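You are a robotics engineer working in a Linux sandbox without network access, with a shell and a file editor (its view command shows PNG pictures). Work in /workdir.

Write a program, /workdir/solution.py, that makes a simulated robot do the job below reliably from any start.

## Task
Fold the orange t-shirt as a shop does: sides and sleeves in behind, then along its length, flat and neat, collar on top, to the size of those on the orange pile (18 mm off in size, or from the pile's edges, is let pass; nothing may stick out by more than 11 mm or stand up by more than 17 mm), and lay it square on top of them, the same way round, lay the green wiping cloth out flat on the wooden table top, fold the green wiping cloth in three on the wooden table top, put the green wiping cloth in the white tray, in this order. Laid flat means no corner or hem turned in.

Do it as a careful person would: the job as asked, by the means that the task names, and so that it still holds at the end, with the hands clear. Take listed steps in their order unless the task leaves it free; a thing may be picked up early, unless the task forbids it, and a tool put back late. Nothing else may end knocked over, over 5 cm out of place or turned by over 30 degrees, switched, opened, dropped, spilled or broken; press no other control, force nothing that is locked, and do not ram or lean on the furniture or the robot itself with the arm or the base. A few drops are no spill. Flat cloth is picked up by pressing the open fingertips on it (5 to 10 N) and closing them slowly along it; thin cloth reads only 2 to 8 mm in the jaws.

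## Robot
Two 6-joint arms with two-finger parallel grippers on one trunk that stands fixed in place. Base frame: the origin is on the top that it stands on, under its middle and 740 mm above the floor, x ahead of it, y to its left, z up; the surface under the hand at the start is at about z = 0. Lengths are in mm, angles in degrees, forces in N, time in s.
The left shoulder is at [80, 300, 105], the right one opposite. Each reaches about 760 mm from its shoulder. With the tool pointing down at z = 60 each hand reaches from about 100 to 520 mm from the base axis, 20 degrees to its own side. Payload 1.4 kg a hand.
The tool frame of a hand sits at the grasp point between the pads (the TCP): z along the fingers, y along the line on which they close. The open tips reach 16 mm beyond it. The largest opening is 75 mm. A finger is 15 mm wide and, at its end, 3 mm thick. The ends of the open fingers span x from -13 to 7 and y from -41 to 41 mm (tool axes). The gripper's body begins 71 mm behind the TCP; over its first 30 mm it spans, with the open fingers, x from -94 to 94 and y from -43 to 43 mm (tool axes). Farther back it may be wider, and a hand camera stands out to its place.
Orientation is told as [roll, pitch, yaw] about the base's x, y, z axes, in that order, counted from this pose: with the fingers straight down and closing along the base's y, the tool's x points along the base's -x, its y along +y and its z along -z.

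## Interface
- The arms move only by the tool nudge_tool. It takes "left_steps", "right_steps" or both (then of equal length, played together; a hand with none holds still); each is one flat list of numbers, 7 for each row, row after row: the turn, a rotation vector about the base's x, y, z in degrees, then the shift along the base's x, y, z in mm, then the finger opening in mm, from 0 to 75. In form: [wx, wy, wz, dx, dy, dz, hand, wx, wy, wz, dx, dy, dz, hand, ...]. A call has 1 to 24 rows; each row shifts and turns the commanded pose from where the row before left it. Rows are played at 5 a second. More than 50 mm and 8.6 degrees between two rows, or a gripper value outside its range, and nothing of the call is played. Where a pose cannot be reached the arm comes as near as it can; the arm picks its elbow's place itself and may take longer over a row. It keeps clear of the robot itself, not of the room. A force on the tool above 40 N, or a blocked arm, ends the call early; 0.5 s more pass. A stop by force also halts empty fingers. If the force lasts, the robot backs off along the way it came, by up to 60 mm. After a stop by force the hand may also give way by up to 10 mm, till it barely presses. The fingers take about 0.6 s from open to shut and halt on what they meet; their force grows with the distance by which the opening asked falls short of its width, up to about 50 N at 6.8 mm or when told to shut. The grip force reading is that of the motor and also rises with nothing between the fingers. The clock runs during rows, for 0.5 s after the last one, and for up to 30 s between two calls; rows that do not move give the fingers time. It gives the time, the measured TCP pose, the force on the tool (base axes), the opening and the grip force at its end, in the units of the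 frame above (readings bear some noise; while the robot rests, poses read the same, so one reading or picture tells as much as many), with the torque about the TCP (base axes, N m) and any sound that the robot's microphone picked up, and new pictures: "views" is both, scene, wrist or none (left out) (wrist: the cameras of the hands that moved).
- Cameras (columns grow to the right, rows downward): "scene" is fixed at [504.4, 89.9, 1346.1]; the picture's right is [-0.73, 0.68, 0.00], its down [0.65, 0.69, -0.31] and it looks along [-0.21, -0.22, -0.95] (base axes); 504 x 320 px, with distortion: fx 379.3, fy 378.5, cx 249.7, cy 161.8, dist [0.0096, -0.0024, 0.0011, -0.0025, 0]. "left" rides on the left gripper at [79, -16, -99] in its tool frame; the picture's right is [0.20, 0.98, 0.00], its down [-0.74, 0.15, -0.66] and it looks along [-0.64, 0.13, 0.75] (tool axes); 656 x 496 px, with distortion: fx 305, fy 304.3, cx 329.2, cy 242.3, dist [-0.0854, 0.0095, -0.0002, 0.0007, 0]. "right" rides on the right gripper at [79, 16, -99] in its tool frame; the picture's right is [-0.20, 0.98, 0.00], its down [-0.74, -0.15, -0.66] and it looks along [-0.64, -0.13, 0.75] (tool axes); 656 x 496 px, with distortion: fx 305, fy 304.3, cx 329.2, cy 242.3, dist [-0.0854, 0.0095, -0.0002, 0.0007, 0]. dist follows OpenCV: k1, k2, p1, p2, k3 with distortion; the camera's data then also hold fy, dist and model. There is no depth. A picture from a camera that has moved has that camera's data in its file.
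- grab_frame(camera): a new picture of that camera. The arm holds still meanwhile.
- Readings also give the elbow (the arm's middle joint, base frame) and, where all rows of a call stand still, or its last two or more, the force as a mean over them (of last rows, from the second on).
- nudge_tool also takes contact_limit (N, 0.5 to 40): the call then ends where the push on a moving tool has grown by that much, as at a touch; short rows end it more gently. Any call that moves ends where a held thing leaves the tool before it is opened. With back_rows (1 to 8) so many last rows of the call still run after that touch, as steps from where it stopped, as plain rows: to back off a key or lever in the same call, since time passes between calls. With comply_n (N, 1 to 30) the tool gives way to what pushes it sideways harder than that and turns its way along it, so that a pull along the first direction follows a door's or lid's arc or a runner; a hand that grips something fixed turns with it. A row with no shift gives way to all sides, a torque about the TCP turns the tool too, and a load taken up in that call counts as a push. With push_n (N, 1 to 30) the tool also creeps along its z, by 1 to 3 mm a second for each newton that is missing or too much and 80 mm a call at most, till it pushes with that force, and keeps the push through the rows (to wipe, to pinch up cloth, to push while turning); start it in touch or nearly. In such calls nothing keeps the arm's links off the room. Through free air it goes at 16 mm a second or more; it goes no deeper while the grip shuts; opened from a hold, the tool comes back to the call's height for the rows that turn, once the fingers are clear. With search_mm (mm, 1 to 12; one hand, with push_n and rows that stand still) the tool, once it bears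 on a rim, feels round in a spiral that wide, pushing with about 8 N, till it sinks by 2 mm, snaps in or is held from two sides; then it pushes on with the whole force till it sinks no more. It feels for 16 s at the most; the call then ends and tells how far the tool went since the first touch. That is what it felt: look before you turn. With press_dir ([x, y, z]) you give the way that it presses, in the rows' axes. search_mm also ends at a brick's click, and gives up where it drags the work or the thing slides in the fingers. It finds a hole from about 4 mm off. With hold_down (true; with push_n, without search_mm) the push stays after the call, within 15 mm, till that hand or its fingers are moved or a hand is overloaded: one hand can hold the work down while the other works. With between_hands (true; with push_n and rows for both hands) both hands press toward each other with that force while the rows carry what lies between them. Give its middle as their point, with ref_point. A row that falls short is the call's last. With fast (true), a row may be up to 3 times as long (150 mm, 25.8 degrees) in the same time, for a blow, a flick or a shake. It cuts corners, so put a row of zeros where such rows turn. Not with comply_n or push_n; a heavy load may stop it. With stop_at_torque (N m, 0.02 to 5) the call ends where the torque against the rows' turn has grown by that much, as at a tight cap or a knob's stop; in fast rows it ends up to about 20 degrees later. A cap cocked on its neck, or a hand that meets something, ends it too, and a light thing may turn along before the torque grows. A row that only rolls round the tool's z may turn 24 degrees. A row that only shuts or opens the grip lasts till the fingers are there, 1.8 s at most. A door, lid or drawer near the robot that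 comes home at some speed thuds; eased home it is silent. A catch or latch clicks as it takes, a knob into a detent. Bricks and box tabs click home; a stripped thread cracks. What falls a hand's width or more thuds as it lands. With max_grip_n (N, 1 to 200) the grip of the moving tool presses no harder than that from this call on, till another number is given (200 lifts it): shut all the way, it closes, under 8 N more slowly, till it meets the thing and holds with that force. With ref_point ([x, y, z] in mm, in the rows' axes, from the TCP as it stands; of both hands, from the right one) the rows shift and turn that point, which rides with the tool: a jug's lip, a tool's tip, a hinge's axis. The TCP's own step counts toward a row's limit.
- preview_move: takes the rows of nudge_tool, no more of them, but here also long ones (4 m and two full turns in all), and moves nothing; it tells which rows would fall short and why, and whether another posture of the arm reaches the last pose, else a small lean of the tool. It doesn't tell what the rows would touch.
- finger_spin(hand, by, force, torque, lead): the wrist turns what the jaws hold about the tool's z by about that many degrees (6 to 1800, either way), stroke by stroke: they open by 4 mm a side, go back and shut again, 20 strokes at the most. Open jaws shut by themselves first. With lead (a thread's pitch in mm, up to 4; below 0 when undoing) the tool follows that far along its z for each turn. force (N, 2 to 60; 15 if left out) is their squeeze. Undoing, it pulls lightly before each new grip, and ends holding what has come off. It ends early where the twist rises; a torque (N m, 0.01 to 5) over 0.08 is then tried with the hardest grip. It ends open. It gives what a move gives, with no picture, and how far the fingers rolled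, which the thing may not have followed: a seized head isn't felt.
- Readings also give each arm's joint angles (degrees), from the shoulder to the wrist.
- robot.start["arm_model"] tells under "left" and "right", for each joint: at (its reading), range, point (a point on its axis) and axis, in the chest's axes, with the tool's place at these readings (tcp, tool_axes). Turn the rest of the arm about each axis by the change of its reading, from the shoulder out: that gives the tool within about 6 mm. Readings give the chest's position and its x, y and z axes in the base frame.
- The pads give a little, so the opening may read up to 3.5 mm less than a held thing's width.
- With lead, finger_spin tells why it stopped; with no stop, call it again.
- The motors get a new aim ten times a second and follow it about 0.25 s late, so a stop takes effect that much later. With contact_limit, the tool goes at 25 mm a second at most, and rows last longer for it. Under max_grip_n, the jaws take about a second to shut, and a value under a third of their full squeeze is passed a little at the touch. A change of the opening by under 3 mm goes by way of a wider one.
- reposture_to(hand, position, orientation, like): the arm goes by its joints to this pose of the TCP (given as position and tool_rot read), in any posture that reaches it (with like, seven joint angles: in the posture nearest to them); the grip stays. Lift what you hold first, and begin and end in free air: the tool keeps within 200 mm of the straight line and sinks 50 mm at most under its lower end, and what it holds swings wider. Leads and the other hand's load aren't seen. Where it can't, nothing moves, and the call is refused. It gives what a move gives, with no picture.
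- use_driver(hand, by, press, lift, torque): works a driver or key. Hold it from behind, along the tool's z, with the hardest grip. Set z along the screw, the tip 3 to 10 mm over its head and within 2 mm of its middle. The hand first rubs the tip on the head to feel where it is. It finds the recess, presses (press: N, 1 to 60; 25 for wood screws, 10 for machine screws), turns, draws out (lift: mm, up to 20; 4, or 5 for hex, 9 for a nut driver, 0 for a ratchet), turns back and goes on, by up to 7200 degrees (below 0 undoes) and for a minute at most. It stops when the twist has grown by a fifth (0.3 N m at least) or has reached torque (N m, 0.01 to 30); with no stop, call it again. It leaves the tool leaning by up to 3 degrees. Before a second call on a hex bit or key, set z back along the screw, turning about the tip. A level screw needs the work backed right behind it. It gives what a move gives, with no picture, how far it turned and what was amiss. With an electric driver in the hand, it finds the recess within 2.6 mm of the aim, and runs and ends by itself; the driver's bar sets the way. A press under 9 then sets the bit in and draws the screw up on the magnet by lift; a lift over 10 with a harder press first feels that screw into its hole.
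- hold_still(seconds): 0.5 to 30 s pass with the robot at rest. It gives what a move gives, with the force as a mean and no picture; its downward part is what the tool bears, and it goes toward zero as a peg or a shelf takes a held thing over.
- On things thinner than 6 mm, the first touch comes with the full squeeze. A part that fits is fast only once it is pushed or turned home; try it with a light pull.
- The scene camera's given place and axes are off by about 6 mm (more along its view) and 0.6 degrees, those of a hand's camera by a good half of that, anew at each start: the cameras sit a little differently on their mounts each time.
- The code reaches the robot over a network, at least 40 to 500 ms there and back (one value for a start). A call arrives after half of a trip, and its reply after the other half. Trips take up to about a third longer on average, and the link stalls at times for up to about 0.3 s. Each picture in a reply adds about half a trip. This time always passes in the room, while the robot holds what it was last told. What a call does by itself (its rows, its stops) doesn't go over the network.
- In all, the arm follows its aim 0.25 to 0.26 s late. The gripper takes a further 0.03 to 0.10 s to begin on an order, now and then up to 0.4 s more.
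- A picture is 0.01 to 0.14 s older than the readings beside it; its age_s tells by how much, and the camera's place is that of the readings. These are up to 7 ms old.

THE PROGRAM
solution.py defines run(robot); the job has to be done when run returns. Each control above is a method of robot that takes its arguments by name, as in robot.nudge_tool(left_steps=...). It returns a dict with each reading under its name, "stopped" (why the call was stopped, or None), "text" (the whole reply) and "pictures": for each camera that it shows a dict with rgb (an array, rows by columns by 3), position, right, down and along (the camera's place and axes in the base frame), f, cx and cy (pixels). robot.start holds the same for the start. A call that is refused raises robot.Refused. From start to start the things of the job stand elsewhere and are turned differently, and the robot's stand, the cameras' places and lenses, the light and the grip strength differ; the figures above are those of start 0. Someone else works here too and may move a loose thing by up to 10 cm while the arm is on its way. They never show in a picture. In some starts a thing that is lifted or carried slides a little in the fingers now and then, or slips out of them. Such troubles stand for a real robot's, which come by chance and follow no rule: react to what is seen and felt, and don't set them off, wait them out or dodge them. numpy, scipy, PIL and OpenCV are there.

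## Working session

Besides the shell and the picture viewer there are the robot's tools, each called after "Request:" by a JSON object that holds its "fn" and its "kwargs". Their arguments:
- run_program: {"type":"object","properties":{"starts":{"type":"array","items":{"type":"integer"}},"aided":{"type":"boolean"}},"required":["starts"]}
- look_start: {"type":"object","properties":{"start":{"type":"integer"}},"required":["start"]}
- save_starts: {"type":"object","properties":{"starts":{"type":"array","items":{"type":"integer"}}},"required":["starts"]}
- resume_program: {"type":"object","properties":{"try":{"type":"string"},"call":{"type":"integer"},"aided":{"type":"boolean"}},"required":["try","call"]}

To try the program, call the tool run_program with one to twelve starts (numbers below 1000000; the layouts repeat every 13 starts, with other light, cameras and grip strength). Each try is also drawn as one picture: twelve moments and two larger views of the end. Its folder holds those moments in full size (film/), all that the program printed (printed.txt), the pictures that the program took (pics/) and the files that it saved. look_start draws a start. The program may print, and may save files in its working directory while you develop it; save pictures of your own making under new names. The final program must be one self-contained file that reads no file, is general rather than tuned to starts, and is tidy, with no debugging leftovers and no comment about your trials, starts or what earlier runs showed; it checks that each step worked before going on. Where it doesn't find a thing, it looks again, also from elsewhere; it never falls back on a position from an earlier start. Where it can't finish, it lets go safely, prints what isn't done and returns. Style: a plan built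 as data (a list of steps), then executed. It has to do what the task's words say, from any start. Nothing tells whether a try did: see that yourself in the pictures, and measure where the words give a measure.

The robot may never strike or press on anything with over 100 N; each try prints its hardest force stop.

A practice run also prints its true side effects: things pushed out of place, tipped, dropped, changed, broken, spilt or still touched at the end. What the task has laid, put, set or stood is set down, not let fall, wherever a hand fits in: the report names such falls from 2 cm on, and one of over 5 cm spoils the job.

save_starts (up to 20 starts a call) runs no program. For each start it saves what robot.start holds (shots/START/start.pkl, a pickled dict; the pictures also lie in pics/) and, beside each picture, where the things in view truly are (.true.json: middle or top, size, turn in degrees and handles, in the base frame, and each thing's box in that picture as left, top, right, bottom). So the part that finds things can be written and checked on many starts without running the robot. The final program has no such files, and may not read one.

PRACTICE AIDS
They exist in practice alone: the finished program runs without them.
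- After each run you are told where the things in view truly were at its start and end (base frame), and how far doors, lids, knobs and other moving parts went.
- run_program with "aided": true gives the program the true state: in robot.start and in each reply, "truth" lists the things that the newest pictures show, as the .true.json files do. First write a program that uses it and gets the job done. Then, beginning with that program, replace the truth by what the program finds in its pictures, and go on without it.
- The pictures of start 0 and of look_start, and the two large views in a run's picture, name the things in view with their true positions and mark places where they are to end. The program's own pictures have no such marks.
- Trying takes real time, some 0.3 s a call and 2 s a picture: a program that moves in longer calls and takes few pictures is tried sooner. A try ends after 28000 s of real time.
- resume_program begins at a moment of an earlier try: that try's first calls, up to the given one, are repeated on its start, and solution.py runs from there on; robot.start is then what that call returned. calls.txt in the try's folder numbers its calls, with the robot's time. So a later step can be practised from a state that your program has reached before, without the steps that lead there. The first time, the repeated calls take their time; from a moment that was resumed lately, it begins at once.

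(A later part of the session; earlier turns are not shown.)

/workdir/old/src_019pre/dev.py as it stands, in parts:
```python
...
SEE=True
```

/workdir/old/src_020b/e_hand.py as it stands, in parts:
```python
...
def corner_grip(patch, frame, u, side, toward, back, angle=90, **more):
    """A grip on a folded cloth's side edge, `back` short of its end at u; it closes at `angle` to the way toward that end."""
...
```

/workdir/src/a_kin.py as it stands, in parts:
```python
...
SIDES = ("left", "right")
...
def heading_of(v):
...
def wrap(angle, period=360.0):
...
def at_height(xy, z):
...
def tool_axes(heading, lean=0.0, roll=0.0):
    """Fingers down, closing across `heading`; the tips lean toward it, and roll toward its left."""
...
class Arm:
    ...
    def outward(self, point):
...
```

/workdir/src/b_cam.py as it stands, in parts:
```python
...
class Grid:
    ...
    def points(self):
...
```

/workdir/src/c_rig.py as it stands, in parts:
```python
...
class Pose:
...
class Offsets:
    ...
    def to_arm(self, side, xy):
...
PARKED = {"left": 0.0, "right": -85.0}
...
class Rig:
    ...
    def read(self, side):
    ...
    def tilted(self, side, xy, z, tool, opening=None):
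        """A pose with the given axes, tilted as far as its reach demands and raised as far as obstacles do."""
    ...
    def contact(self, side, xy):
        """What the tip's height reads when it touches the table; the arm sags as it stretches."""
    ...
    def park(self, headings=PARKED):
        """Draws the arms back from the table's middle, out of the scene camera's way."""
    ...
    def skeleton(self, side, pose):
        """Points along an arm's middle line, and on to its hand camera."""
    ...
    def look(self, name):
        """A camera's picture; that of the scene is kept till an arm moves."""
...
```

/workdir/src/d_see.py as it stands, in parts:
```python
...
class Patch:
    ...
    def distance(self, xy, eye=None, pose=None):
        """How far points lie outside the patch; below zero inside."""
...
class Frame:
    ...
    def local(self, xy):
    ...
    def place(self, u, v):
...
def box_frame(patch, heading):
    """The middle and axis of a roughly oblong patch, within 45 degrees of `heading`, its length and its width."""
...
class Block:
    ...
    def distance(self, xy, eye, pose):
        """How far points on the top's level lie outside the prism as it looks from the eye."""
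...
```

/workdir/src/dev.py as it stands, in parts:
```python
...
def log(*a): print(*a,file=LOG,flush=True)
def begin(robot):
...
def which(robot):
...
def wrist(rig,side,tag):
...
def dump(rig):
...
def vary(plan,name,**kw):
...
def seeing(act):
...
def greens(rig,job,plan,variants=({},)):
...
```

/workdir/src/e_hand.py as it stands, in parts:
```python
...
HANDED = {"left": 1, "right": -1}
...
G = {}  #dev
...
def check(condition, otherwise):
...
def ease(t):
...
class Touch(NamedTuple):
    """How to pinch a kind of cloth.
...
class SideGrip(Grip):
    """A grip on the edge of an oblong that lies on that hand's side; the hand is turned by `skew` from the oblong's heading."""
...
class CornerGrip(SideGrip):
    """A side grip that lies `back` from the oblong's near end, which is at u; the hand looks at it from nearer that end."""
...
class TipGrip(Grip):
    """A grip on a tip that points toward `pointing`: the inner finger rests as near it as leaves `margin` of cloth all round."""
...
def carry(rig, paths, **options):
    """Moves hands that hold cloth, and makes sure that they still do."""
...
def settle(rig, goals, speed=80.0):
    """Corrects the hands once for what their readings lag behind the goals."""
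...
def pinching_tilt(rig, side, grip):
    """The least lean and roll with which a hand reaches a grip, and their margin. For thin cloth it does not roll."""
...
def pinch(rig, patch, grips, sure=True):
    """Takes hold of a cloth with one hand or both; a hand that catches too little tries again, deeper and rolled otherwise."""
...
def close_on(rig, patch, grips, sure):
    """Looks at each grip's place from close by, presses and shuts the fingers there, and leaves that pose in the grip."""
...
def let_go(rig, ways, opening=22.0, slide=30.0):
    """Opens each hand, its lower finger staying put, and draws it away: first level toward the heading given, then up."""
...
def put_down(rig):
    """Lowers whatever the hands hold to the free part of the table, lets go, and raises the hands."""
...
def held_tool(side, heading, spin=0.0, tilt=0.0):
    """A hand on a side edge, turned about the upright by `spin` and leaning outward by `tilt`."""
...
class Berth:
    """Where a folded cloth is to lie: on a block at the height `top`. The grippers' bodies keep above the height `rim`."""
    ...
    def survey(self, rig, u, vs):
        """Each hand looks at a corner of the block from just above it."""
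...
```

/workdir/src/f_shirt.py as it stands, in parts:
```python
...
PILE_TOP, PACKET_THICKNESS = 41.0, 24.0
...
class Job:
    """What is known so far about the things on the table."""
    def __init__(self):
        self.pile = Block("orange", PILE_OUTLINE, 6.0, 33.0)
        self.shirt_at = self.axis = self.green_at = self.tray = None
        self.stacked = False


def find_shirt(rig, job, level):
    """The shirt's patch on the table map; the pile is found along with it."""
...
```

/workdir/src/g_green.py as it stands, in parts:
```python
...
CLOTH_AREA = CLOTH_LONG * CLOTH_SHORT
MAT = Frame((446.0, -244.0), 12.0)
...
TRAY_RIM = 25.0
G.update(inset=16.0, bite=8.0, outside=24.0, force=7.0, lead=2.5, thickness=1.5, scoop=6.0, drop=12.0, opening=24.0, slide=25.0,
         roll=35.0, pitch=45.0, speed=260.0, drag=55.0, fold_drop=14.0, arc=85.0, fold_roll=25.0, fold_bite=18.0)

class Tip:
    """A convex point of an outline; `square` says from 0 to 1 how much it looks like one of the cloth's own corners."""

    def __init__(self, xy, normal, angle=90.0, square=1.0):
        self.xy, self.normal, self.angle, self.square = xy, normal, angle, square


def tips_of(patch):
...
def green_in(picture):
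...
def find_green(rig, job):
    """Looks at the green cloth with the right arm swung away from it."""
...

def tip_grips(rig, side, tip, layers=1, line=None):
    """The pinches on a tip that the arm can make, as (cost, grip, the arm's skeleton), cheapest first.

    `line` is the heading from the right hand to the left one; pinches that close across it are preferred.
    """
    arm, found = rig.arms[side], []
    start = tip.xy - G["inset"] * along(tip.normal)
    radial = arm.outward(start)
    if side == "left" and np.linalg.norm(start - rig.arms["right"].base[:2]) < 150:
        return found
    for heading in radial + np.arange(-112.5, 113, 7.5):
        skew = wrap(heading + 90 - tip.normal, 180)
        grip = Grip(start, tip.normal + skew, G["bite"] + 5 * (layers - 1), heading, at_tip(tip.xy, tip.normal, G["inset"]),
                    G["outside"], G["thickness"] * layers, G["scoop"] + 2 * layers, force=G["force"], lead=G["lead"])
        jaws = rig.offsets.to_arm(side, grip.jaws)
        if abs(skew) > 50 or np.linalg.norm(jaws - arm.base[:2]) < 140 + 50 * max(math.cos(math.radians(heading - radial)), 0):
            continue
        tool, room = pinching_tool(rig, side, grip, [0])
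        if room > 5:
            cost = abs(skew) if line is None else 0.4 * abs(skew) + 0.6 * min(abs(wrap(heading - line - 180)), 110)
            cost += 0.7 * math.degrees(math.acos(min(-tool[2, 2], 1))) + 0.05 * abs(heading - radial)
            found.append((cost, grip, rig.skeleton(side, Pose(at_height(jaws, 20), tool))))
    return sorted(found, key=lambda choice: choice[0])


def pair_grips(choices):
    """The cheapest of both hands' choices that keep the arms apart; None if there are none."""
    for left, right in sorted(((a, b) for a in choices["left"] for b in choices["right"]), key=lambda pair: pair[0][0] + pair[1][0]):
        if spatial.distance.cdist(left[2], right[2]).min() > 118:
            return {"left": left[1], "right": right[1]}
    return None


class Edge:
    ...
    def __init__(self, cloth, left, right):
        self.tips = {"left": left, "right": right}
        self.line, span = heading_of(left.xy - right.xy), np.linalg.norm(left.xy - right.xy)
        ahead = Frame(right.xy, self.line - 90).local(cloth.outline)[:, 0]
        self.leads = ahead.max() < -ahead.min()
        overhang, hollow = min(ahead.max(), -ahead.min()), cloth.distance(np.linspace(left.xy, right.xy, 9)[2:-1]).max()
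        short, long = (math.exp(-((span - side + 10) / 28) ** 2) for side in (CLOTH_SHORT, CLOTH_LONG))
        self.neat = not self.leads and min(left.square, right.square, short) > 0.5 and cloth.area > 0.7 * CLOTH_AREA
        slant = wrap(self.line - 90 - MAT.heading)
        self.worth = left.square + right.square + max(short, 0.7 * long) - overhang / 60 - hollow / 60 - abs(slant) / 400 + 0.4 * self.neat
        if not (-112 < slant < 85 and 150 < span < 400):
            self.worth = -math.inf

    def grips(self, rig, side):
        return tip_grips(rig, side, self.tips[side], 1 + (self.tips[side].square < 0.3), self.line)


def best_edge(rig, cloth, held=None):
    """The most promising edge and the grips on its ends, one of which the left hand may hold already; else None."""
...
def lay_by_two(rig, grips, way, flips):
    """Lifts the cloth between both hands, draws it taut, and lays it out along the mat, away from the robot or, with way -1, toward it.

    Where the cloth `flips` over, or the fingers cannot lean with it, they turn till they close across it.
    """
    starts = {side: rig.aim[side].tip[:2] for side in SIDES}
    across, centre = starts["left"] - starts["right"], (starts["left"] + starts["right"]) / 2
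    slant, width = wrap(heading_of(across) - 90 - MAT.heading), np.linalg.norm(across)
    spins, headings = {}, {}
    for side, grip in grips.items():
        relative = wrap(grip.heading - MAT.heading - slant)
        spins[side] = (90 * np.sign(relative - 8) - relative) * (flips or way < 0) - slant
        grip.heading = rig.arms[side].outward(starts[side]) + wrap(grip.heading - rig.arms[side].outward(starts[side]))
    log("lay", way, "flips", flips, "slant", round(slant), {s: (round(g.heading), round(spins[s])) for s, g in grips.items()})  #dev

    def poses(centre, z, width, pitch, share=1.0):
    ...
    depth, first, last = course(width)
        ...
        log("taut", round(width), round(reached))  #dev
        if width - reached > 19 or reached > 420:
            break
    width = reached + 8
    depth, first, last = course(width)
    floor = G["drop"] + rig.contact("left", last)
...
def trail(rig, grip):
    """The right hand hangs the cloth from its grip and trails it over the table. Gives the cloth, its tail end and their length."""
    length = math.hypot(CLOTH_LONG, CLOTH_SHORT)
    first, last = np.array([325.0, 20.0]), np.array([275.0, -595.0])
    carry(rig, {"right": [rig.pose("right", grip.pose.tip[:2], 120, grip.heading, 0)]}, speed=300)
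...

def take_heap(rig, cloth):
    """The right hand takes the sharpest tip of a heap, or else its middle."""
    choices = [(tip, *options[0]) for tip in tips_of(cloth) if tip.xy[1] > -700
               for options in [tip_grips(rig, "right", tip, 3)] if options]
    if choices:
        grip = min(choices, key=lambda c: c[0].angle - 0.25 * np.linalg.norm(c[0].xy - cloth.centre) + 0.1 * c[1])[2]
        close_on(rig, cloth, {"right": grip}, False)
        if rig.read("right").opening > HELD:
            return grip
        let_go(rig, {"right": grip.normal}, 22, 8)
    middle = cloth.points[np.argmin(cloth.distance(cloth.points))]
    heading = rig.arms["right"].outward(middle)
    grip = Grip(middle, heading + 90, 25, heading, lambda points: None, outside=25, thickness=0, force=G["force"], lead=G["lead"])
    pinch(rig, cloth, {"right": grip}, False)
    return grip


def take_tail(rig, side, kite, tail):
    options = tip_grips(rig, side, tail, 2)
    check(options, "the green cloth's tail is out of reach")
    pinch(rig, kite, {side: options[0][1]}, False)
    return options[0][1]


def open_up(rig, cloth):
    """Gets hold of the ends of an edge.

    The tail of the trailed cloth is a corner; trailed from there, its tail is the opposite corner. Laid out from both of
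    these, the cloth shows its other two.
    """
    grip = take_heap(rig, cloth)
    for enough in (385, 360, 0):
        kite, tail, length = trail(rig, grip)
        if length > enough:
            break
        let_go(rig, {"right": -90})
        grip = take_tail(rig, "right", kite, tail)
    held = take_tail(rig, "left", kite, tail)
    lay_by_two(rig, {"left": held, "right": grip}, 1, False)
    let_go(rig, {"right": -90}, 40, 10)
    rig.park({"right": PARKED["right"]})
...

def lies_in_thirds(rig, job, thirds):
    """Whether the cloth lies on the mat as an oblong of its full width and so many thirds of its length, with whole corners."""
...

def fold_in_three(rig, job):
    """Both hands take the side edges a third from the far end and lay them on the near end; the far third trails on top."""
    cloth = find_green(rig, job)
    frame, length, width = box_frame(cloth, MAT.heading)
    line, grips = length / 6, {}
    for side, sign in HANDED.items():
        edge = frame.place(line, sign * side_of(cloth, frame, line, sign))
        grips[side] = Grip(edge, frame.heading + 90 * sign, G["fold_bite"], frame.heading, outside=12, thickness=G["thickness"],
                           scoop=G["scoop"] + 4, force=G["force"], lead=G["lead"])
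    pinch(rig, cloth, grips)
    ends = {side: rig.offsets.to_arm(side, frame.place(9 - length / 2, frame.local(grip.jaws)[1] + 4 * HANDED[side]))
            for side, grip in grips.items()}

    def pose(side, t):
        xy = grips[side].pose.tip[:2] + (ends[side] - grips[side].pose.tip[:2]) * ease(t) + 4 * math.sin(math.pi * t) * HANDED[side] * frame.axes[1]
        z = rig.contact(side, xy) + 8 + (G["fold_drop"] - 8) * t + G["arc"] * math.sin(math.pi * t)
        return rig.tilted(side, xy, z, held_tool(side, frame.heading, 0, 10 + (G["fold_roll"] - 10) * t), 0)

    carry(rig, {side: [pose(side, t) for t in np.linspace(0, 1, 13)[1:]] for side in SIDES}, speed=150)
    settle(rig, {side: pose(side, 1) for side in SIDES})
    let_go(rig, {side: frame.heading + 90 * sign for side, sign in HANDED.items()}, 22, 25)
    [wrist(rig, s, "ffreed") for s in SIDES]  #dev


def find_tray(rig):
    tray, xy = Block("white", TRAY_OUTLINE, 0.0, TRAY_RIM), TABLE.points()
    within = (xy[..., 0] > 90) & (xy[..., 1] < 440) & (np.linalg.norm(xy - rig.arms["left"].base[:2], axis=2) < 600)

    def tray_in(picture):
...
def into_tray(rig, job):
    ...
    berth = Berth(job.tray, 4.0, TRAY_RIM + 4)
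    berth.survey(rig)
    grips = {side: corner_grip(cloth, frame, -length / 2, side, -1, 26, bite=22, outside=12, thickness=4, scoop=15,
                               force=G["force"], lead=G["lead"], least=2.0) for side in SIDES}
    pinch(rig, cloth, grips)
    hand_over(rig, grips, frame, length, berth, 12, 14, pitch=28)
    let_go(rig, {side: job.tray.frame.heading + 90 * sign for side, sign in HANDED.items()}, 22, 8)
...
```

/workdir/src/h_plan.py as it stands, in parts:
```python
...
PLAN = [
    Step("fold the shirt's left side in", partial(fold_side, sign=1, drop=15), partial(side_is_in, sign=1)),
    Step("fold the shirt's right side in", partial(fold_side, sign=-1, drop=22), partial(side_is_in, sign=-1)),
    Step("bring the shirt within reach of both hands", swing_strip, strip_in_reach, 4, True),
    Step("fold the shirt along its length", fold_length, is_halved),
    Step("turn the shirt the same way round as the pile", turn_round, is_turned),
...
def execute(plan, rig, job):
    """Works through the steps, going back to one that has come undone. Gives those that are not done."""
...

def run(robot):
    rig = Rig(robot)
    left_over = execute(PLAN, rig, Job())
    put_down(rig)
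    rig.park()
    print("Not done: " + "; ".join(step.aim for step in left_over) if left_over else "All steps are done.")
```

```bash
cd /workdir && python3 - <<'E'
def sub(f,a,b):
    t=open(f).read(); assert t.count(a)==1,(f,a,t.count(a)); open(f,'w').write(t.replace(a,b))
def cut(f,a,b,new):
    t=open(f).read(); i=t.index(a); j=t.index(b,i) if b else len(t); open(f,'w').write(t[:i]+new+t[j:])
f='src/g_green.py'
cut(f,'G.update(inset','class Tip:','''THIN = Touch(outside=6, thickness=1.5, scoop=8, pin=2, force=7, least=1.4)
THIRDS = Touch(outside=12, thickness=3.5, scoop=14, force=7, lead=1.5, least=2.0)
G.update(margin=21.0, drop=12.0, opening=24.0, slide=25.0, roll=35.0, pitch=45.0, speed=260.0, drag=55.0, fold_drop=14.0, arc=85.0, fold_roll=25.0)


''')
cut(f,'def tip_grips(','def pair_grips','''def tip_grips(rig, side, cloth, tip, layers=1, line=None):
    """The pinches on a tip that the arm can make, as (cost, grip, the arm's skeleton), cheapest first.

    `line` is the heading from the right hand to the left one; pinches that close across it are preferred.
    """
    arm, found = rig.arms[side], []
    radial, touch = arm.outward(tip.xy), THIN._replace(thickness=THIN.thickness * layers)
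    if side == "left" and np.linalg.norm(tip.xy - rig.arms["right"].base[:2]) < 150:
        return found
    for heading in radial + np.arange(-110.0, 111, 10):
        skew = wrap(heading + 90 - tip.normal, 180)
        grip = TipGrip(cloth, tip.xy, tip.normal, tip.normal + skew, heading, touch, G["margin"])
        grip.layers = layers  #dev
        if grip.edge is None:
            break
        jaws = rig.offsets.to_arm(side, grip.jaws)
        if np.linalg.norm(jaws - arm.base[:2]) < 140 + 50 * max(math.cos(math.radians(heading - radial)), 0):
            continue
        (lean, _), room = pinching_tilt(rig, side, grip)
        if room > 5:
            cost = 0.6 * abs(skew) if line is None else 0.3 * abs(skew) + 0.6 * min(abs(wrap(heading - line - 180)), 110)
            cost += 0.7 * lean + 0.6 * max(abs(skew) - 50, 0) + 0.05 * abs(heading - radial)
            found.append((cost, grip, rig.skeleton(side, Pose(at_height(jaws, 20), tool_axes(heading, lean)))))
    return sorted(found, key=lambda choice: choice[0])


''')
sub(f,'.min() > 118:','.min() > 125:')
sub(f,'-112 < slant < 85','-108 < slant < 68')
sub(f,'        self.tips = {"left": left, "right": right}\n','        self.cloth, self.tips = cloth, {"left": left, "right": right}\n')
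sub(f,'tip_grips(rig, side, self.tips[side], 1','tip_grips(rig, side, self.cloth, self.tips[side], 1')
sub(f,'slant, width = wrap(heading_of(across) - 90 - MAT.heading), np.linalg.norm(across)','slant, width = wrap(heading_of(across) - 90 - MAT.heading), min(np.linalg.norm(across) - 12, 385)')
sub(f,'''        if width - reached > 19 or reached > 420:
            break
    width = reached + 8
''','''        if width - reached > 19 or reached > 370:
            break
    width = min(width, reached + 8)
''')
sub(f,'np.array([275.0, -595.0])','np.array([285.0, -560.0])')
cut(f,'def take_heap(','def lies_in_thirds','''def take_heap(rig, cloth):
    """The right hand takes the sharpest tip of a heap, or else its middle."""
    choices = [(tip, *options[0]) for tip in tips_of(cloth) if tip.xy[1] > -700
               for options in [tip_grips(rig, "right", cloth, tip, 3)] if options]
    if choices:
        grip = min(choices, key=lambda c: c[0].angle - 0.25 * np.linalg.norm(c[0].xy - cloth.centre) + 0.1 * c[1])[2]
        close_on(rig, cloth, {"right": grip}, False)
        if rig.read("right").opening > THIN.least:
            return grip
        let_go(rig, {"right": grip.normal}, 22, 8)
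    middle = cloth.points[np.argmin(cloth.distance(cloth.points))]
    heading = rig.arms["right"].outward(middle)
    grip = TipGrip(cloth, middle, heading + 90, heading + 90, heading, THIN, 60)
    pinch(rig, cloth, {"right": grip}, False)
    return grip


def open_up(rig, cloth):
    """Gets hold of the ends of an edge.

    The tail of the trailed cloth is a corner; trailed from there, its tail is the opposite corner. Laid out from both of
    these, the cloth shows its other two.
    """
    grip = take_heap(rig, cloth)
    for enough in (385, 360, 330, 0):
        kite, tail, length = trail(rig, grip)
        side = "left" if length > enough and tip_grips(rig, "left", kite, tail, 2) else "right"
        options = tip_grips(rig, side, kite, tail, 2)
        check(options, "the green cloth's tail is out of reach")
        if side == "right":
            let_go(rig, {"right": -90})
            grip = options[0][1]
        pinch(rig, kite, {side: options[0][1]}, False)
        if side == "left":
            break
    check(side == "left", "the left hand cannot reach the green cloth's tail")
    held = options[0][1]
    lay_by_two(rig, {"left": held, "right": grip}, 1, False)
    let_go(rig, {"right": -90}, 40, 10)
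    rig.park({"right": PARKED["right"]})
    cloth = green_in(rig.look("scene"))
    found = cloth and best_edge(rig, cloth, held)
    check(found, "the green cloth shows no corner next to the one in the hand")
    pinch(rig, cloth, {"right": found[1]["right"]}, False)
    return found


def lay_flat(rig, job):
    """Hangs the cloth from the ends of an edge and draws it out on the mat.

    Laid away from the robot, its near corners come out whole; laid toward the robot from these, all of them do.
    """
    cloth = find_green(rig, job)
    log("green", cloth.centre, round(cloth.area / CLOTH_AREA, 2), [(t.xy.round().tolist(), round(t.angle), round(t.square, 2)) for t in tips_of(cloth)])  #dev
    found = best_edge(rig, cloth) if cloth.area > 0.4 * CLOTH_AREA and job.failed_lays % 3 < 2 else None
    job.green_at, job.failed_lays = MAT.origin, job.failed_lays + 1
    if found:
        pinch(rig, cloth, found[1], False)
    edge, grips = found or open_up(rig, cloth)
    way = -1 if edge.neat else 1
    lay_by_two(rig, grips, way, not edge.leads and not edge.neat)
    let_go(rig, {side: MAT.heading + sign * (50 if way > 0 else 150) for side, sign in HANDED.items()}, G["opening"], G["slide"])
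    job.failed_lays = 0


''')
cut(f,'def fold_in_three(','def find_tray','''def fold_in_three(rig, job):
    """Both hands take the side edges a third from the far end and lay them on the near end; the far third trails on top."""
    cloth = find_green(rig, job)
    frame, length, width = box_frame(cloth, MAT.heading)

    def effort(side, grip):
        (lean, _), room = pinching_tilt(rig, side, grip)
        return lean + 0.5 * abs(grip.heading - frame.heading) + 100 * (room <= 5)

    grips = {side: min((SideGrip(cloth, frame, length / 6, side, G["margin"] + 4, THIN, skew) for skew in range(0, -41, -8)),
                       key=partial(effort, side)) for side in SIDES}
    pinch(rig, cloth, grips)
    ends = {side: rig.offsets.to_arm(side, frame.place(frame.local(grip.jaws)[0] - 2 * length / 3 + 9, frame.local(grip.jaws)[1] + 4 * HANDED[side]))
            for side, grip in grips.items()}

    def pose(side, t):
        xy = grips[side].pose.tip[:2] + (ends[side] - grips[side].pose.tip[:2]) * ease(t) + 4 * math.sin(math.pi * t) * HANDED[side] * frame.axes[1]
        z = rig.contact(side, xy) + 8 + (G["fold_drop"] - 8) * t + G["arc"] * math.sin(math.pi * t)
        return rig.tilted(side, xy, z, held_tool(side, frame.heading, grips[side].heading - frame.heading, 10 + (G["fold_roll"] - 10) * t), 0)

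    carry(rig, {side: [pose(side, t) for t in np.linspace(0, 1, 13)[1:]] for side in SIDES}, speed=150)
    settle(rig, {side: pose(side, 1) for side in SIDES})
    [wrist(rig, s, "flaid") for s in SIDES]  #dev
    let_go(rig, {side: frame.heading + 90 * sign for side, sign in HANDED.items()}, 22, 25)
    [wrist(rig, s, "ffreed") for s in SIDES]  #dev


''')
sub(f,'''    berth.survey(rig)
    grips = {side: corner_grip(cloth, frame, -length / 2, side, -1, 26, bite=22, outside=12, thickness=4, scoop=15,
                               force=G["force"], lead=G["lead"], least=2.0) for side in SIDES}
    pinch(rig, cloth, grips)
''','''    berth.survey(rig, 60, (125, -125))
    grips = {side: CornerGrip(cloth, frame, -length / 2, side, 26, 22, THIRDS) for side in SIDES}
    pinch(rig, cloth, grips, False)
''')
sub('src/f_shirt.py','self.stacked = False','self.stacked, self.failed_lays = False, 0')
open('src/dev.py','a').write('''
import random
FAM={'F0':(19,dict(outside=10,thickness=1.5,pin=0,lead=2.5)),'F1':(23,dict(outside=3,thickness=3,pin=5.5,lead=0)),
     'F2':(21,dict(outside=6,thickness=1,pin=2,lead=0)),'F3':(31,dict(outside=10,thickness=2,pin=0,lead=1.5))}
def shuffle(grip,patch):
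    if patch.colour!='green' or isinstance(grip,CornerGrip) or not FAM: return
    k=random.choice(sorted(FAM)); m,kw=FAM[k]; kw=dict(kw,force=random.choice((7,10))); L=getattr(grip,'layers',1)
    kw['thickness']+=1.5*(L-1); grip.touch=THIN._replace(**kw); grip.kind=f"KIND {k} {kw['force']} {L}"
    if isinstance(grip,TipGrip):
        if grip.margin<50: grip.margin=m
    else: grip.bite=m+4
''')
open('src/e15.py','w').write('''
def run(robot):
    global SEE
    rig=begin(robot); n=which(robot); job=Job(); BUDGET[0]=1500; random.seed(n+100)
    V={0:dict(pats=True),2:dict(),4:dict(skews=(30,-30),back=52,pats=True),5:dict(skews=(0,-15)),10:dict(skews=(20,-45),back=40,bite=30)}
    W={3:{},6:dict(roll=45,drop=10),9:dict(roll=20,pitch=25),1:dict(fold_roll=45),7:dict(arc=60),11:dict(drag=80)}
    if n in V:
        plan=vary(PLAN,'stack',**V[n]); log('VARIANT',V[n]); plan[5]=plan[5]._replace(act=seeing(plan[5].act),tries=1)
        left=execute(plan[:6],rig,job); log('LEFT',[s.aim for s in left],'wall',round(time.time()-rig.robot.t0)); put_down(rig)
        if left and not job.stacked: return
    else:
        find_shirt(rig,job,3); dump(rig)
        try: Berth(job.pile,PILE_TOP,PILE_TOP+12).survey(rig,-95,(100,-75))
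        except Setback as e: log('SETBACK',e)
    plan=PLAN[6:]; plan[1]=plan[1]._replace(act=seeing(plan[1].act)); plan[2]=plan[2]._replace(act=seeing(plan[2].act))
    greens(rig,job,plan,[W.get(n,{})])
''')
E
tail -n +81 tools/mock.py; tools/build.sh a_kin.py b_cam.py c_rig.py d_see.py e_hand.py f_shirt.py g_green.py h_plan.py dev.py e15.py; for s in 2 10; do timeout 280 python3 tools/mock.py $s > /tmp/m$s.txt 2>&1; tail -3 /tmp/m$s.txt; grep -E '!!|SETBACK|LEFT|^STEP|drag|block|jaws' /tmp/mock/log.txt | cut -c1-250; done
```

```text
    if where('stack') and where('let_go'): w.shirt=put(PF,box(244,212)); w.sz=54
    if where('dump'): w.shirt=None
    if where('trail') and where('carry') and r.tcp['right'][2]<50:
        w.green=np.array([(275,-595),(230,-380),(310,-250 if w.k==0 else -175),(350,-370)]); w.k+=1
    L=where('lay_by_two')
    if L and r.tcp['right'][2]<60 and where('follow') and 'heights' in L:
        w.green=put(MAT,[(-93,-20),(114,130),(130,-90),(114,-300),(-93,-150),(-50,-85)]) if where('open_up') else put(Frame(MAT.place(40,0),MAT.heading),box(340,245)) if L['way']>0 else put(MAT,box(376,246))
        if L['way']>0 and not where('open_up'):
            w.b=getattr(w,'b',0)+1
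            if w.b==1: w.green=put(Frame(MAT.place(40,0),MAT.heading),[(-170,-60),(-170,122),(185,122),(185,-122),(-100,-122)])
    if where('fold_in_three') and where('let_go'): w.green=put(Frame(MAT.place(-123,0),MAT.heading),box(128,245))
    if where('into_tray') and where('let_go'): w.green=put(WF,box(245,128))
r=Robot(); t=time.process_time(); S['run'](r); print('clock',r.r['clock'],'cpu',time.process_time()-t)
built
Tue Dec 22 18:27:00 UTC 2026
clock 280.1 cpu 16.493515423999998
STEP fold the shirt's left side in call 2 t 1.9000000000000001
STEP fold the shirt's right side in call 17 t 21.400000000000002
STEP bring the shirt within reach of both hands call 32 t 40.699999999999996
STEP fold the shirt along its length call 36 t 48.79999999999999
jaws {'left': array([36.7, 78.8]), 'right': array([ 37.7, -81.6])} 0.11526428108050624
STEP turn the shirt the same way round as the pile call 53 t 68.19999999999999
STEP lay the shirt on the pile call 58 t 84.19999999999999
block left [572.3 213.    3.7] gp [-0.5 -3.6] [-1.5 -3.2 -2.5 -0.1  0.  -0.9] 1.0 []
block right [572.3 213.    3.7] gp [ 2.6 -3.5] [ 8.6 -0.6 -2.1  1.   1.8  0.5] 1.0 []
jaws {'left': array([-75.1,  91. ]), 'right': array([-67. , -93.6])} hang 197
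drag 10
LEFT [] wall 8
STEP lay the green cloth out flat call 103 t 125.89999999999995
   !! {'lowleft': 0}
   !! {'lowleft': -11}
   !! {'lowleft': 4}
STEP lay the green cloth out flat call 157 t 211.3
STEP fold the green cloth in three call 173 t 235.00000000000003
   !! {'lowleft': -3}
   !! {'lowleft': -9}
   !! {'lowleft': 8}
STEP put the green cloth in the tray call 192 t 250.8
block left [258.3 221.5  19.2] gp [ 0.7 -2.1] [ 2.1 -0.9 -1.6  0.1  0.  -0.2] 1.0 []
block right [258.3 221.5  19.2] gp [ 2.3 -3.4] [ 6.9  1.2 -2.9  1.1  2.   0.5] 1.0 []
jaws {'left': array([-41.1, 107.3]), 'right': array([ -41.1, -107. ])} hang 108
drag 12
LEFT [] wall 15
clock 306.8 cpu 19.343642378
STEP fold the shirt's left side in call 2 t 1.9000000000000001
STEP fold the shirt's right side in call 17 t 21.400000000000002
STEP bring the shirt within reach of both hands call 32 t 40.699999999999996
STEP fold the shirt along its length call 36 t 49.199999999999996
jaws {'left': array([36.6, 81.9]), 'right': array([ 36.3, -81.1])} 1.2002066583611324
STEP turn the shirt the same way round as the pile call 53 t 68.6
STEP lay the shirt on the pile call 58 t 84.6
block left [552.2 225.9   6.8] gp [-1.6  9.8] [ 2.2  2.  -1.5  0.4 -0.6  0.3] 1.0 []
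block right [552.2 225.9   6.8] gp [-3.5 12.6] [-4.   5.6 -3.5  2.6  1.6  1.1] 1.0 []
jaws {'left': array([-78. ,  89.9]), 'right': array([-67. , -96.7])} hang 201
drag -2
LEFT [] wall 10
STEP lay the green cloth out flat call 103 t 126.69999999999996
   !! {'lowleft': -1}
   !! {'lowleft': -10}
   !! {'lowleft': 8}
STEP lay the green cloth out flat call 156 t 210.6
STEP lay the green cloth out flat call 173 t 238.0
STEP fold the green cloth in three call 189 t 261.69999999999993
   !! {'lowleft': -11}
   !! {'lowleft': -18}
   !! {'lowleft': 11}
STEP put the green cloth in the tray call 208 t 277.7
block left [289.2 225.   -0.3] gp [ 3.2 10. ] [ 4.9  0.9 -2.2 -0.  -0.1  0.2] 1.0 []
block right [289.2 225.   -0.3] gp [-4.1 11.6] [-2.7  1.8 -2.9  0.6  1.2  0.7] 1.0 []
jaws {'left': array([-42.2, 109.3]), 'right': array([ -42.2, -109.3])} hang 110
drag 12
LEFT [] wall 19
```

```bash
cd /workdir && for s in 3 4 5; do timeout 280 python3 tools/mock.py $s > /tmp/m$s.txt 2>&1; tail -3 /tmp/m$s.txt; grep -E '!!|SETBACK|LEFT|drag|SideGrip' /tmp/mock/log.txt | grep -v lowleft | cut -c1-220; done; cp -r src old/src_021
```

```text
clock 172.80000000000004 cpu 6.885189349000001
   !! {'pileleft': (67, [615.0, -92.0, 58.0], [3.0, -75.0])}
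   !! {'pileleft': (55, [637.0, -87.0, 51.0], [29.0, -68.0])}
   !! {'pileleft': (67, [649.0, -65.0, 63.0], [41.0, -46.0])}
edge left SideGrip [ 483.1 -107.8] [ 483.2 -108.2] bite 23 head -20 tilt (36, 0) normal 70 fit 1.0 [ 7.7  3.2 -1.9  1.   0.1  0.3] KIND F0 7 1
edge right SideGrip [ 535.  -352.9] [ 534.8 -351.8] bite 27 head 12 tilt (6, 0) normal -78 fit 1.0 [ 8.7 -2.3 -3.6 -0.3  1.3  0.6] KIND F1 7 1
drag 12
LEFT [] wall 7
clock 333.4000000000001 cpu 20.154851853
drag 26
   !! {'pileleft': (41, [636.0, 86.0, 17.0], [-69.0, -10.0])}
LEFT [] wall 10
   !! {'gap': 117, 'at': [[510.0, -112.0, 28.0], [383.0, -292.0, 47.0], [0.76, 0.02, -0.65]]}
   !! {'gap': 113, 'at': [[321.0, -173.0, 115.0], [349.0, -304.0, 115.0], [0.29, -0.36, -0.89]]}
edge left SideGrip [ 483.1 -106.9] [ 483.5 -108.9] bite 27 head -20 tilt (39, 0) normal 70 fit 1.0 [ 6.6 -1.  -0.3  0.5  0.2 -0.1] KIND F1 10 1
edge right SideGrip [ 534.4 -351.2] [ 534.5 -351.8] bite 35 head 12 tilt (6, 0) normal -78 fit 1.0 [ 4.3 -3.2 -0.7 -0.2 -0.1 -0.4] KIND F3 10 1
drag 12
LEFT [] wall 19
clock 299.80000000000007 cpu 18.356258020000002
drag 22
LEFT [] wall 8
edge left SideGrip [ 482.5 -108.6] [ 482.5 -108.2] bite 35 head -20 tilt (39, 0) normal 70 fit 1.0 [ 3.3  2.7 -0.6  0.6 -0.1  0.2] KIND F3 10 1
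edge right SideGrip [ 535.  -353.4] [ 534.8 -352.2] bite 27 head 12 tilt (6, 0) normal -78 fit 1.0 [ 8.6 -2.8 -1.9 -0.3  0.   0.3] KIND F1 7 1
drag 12
LEFT [] wall 17
```

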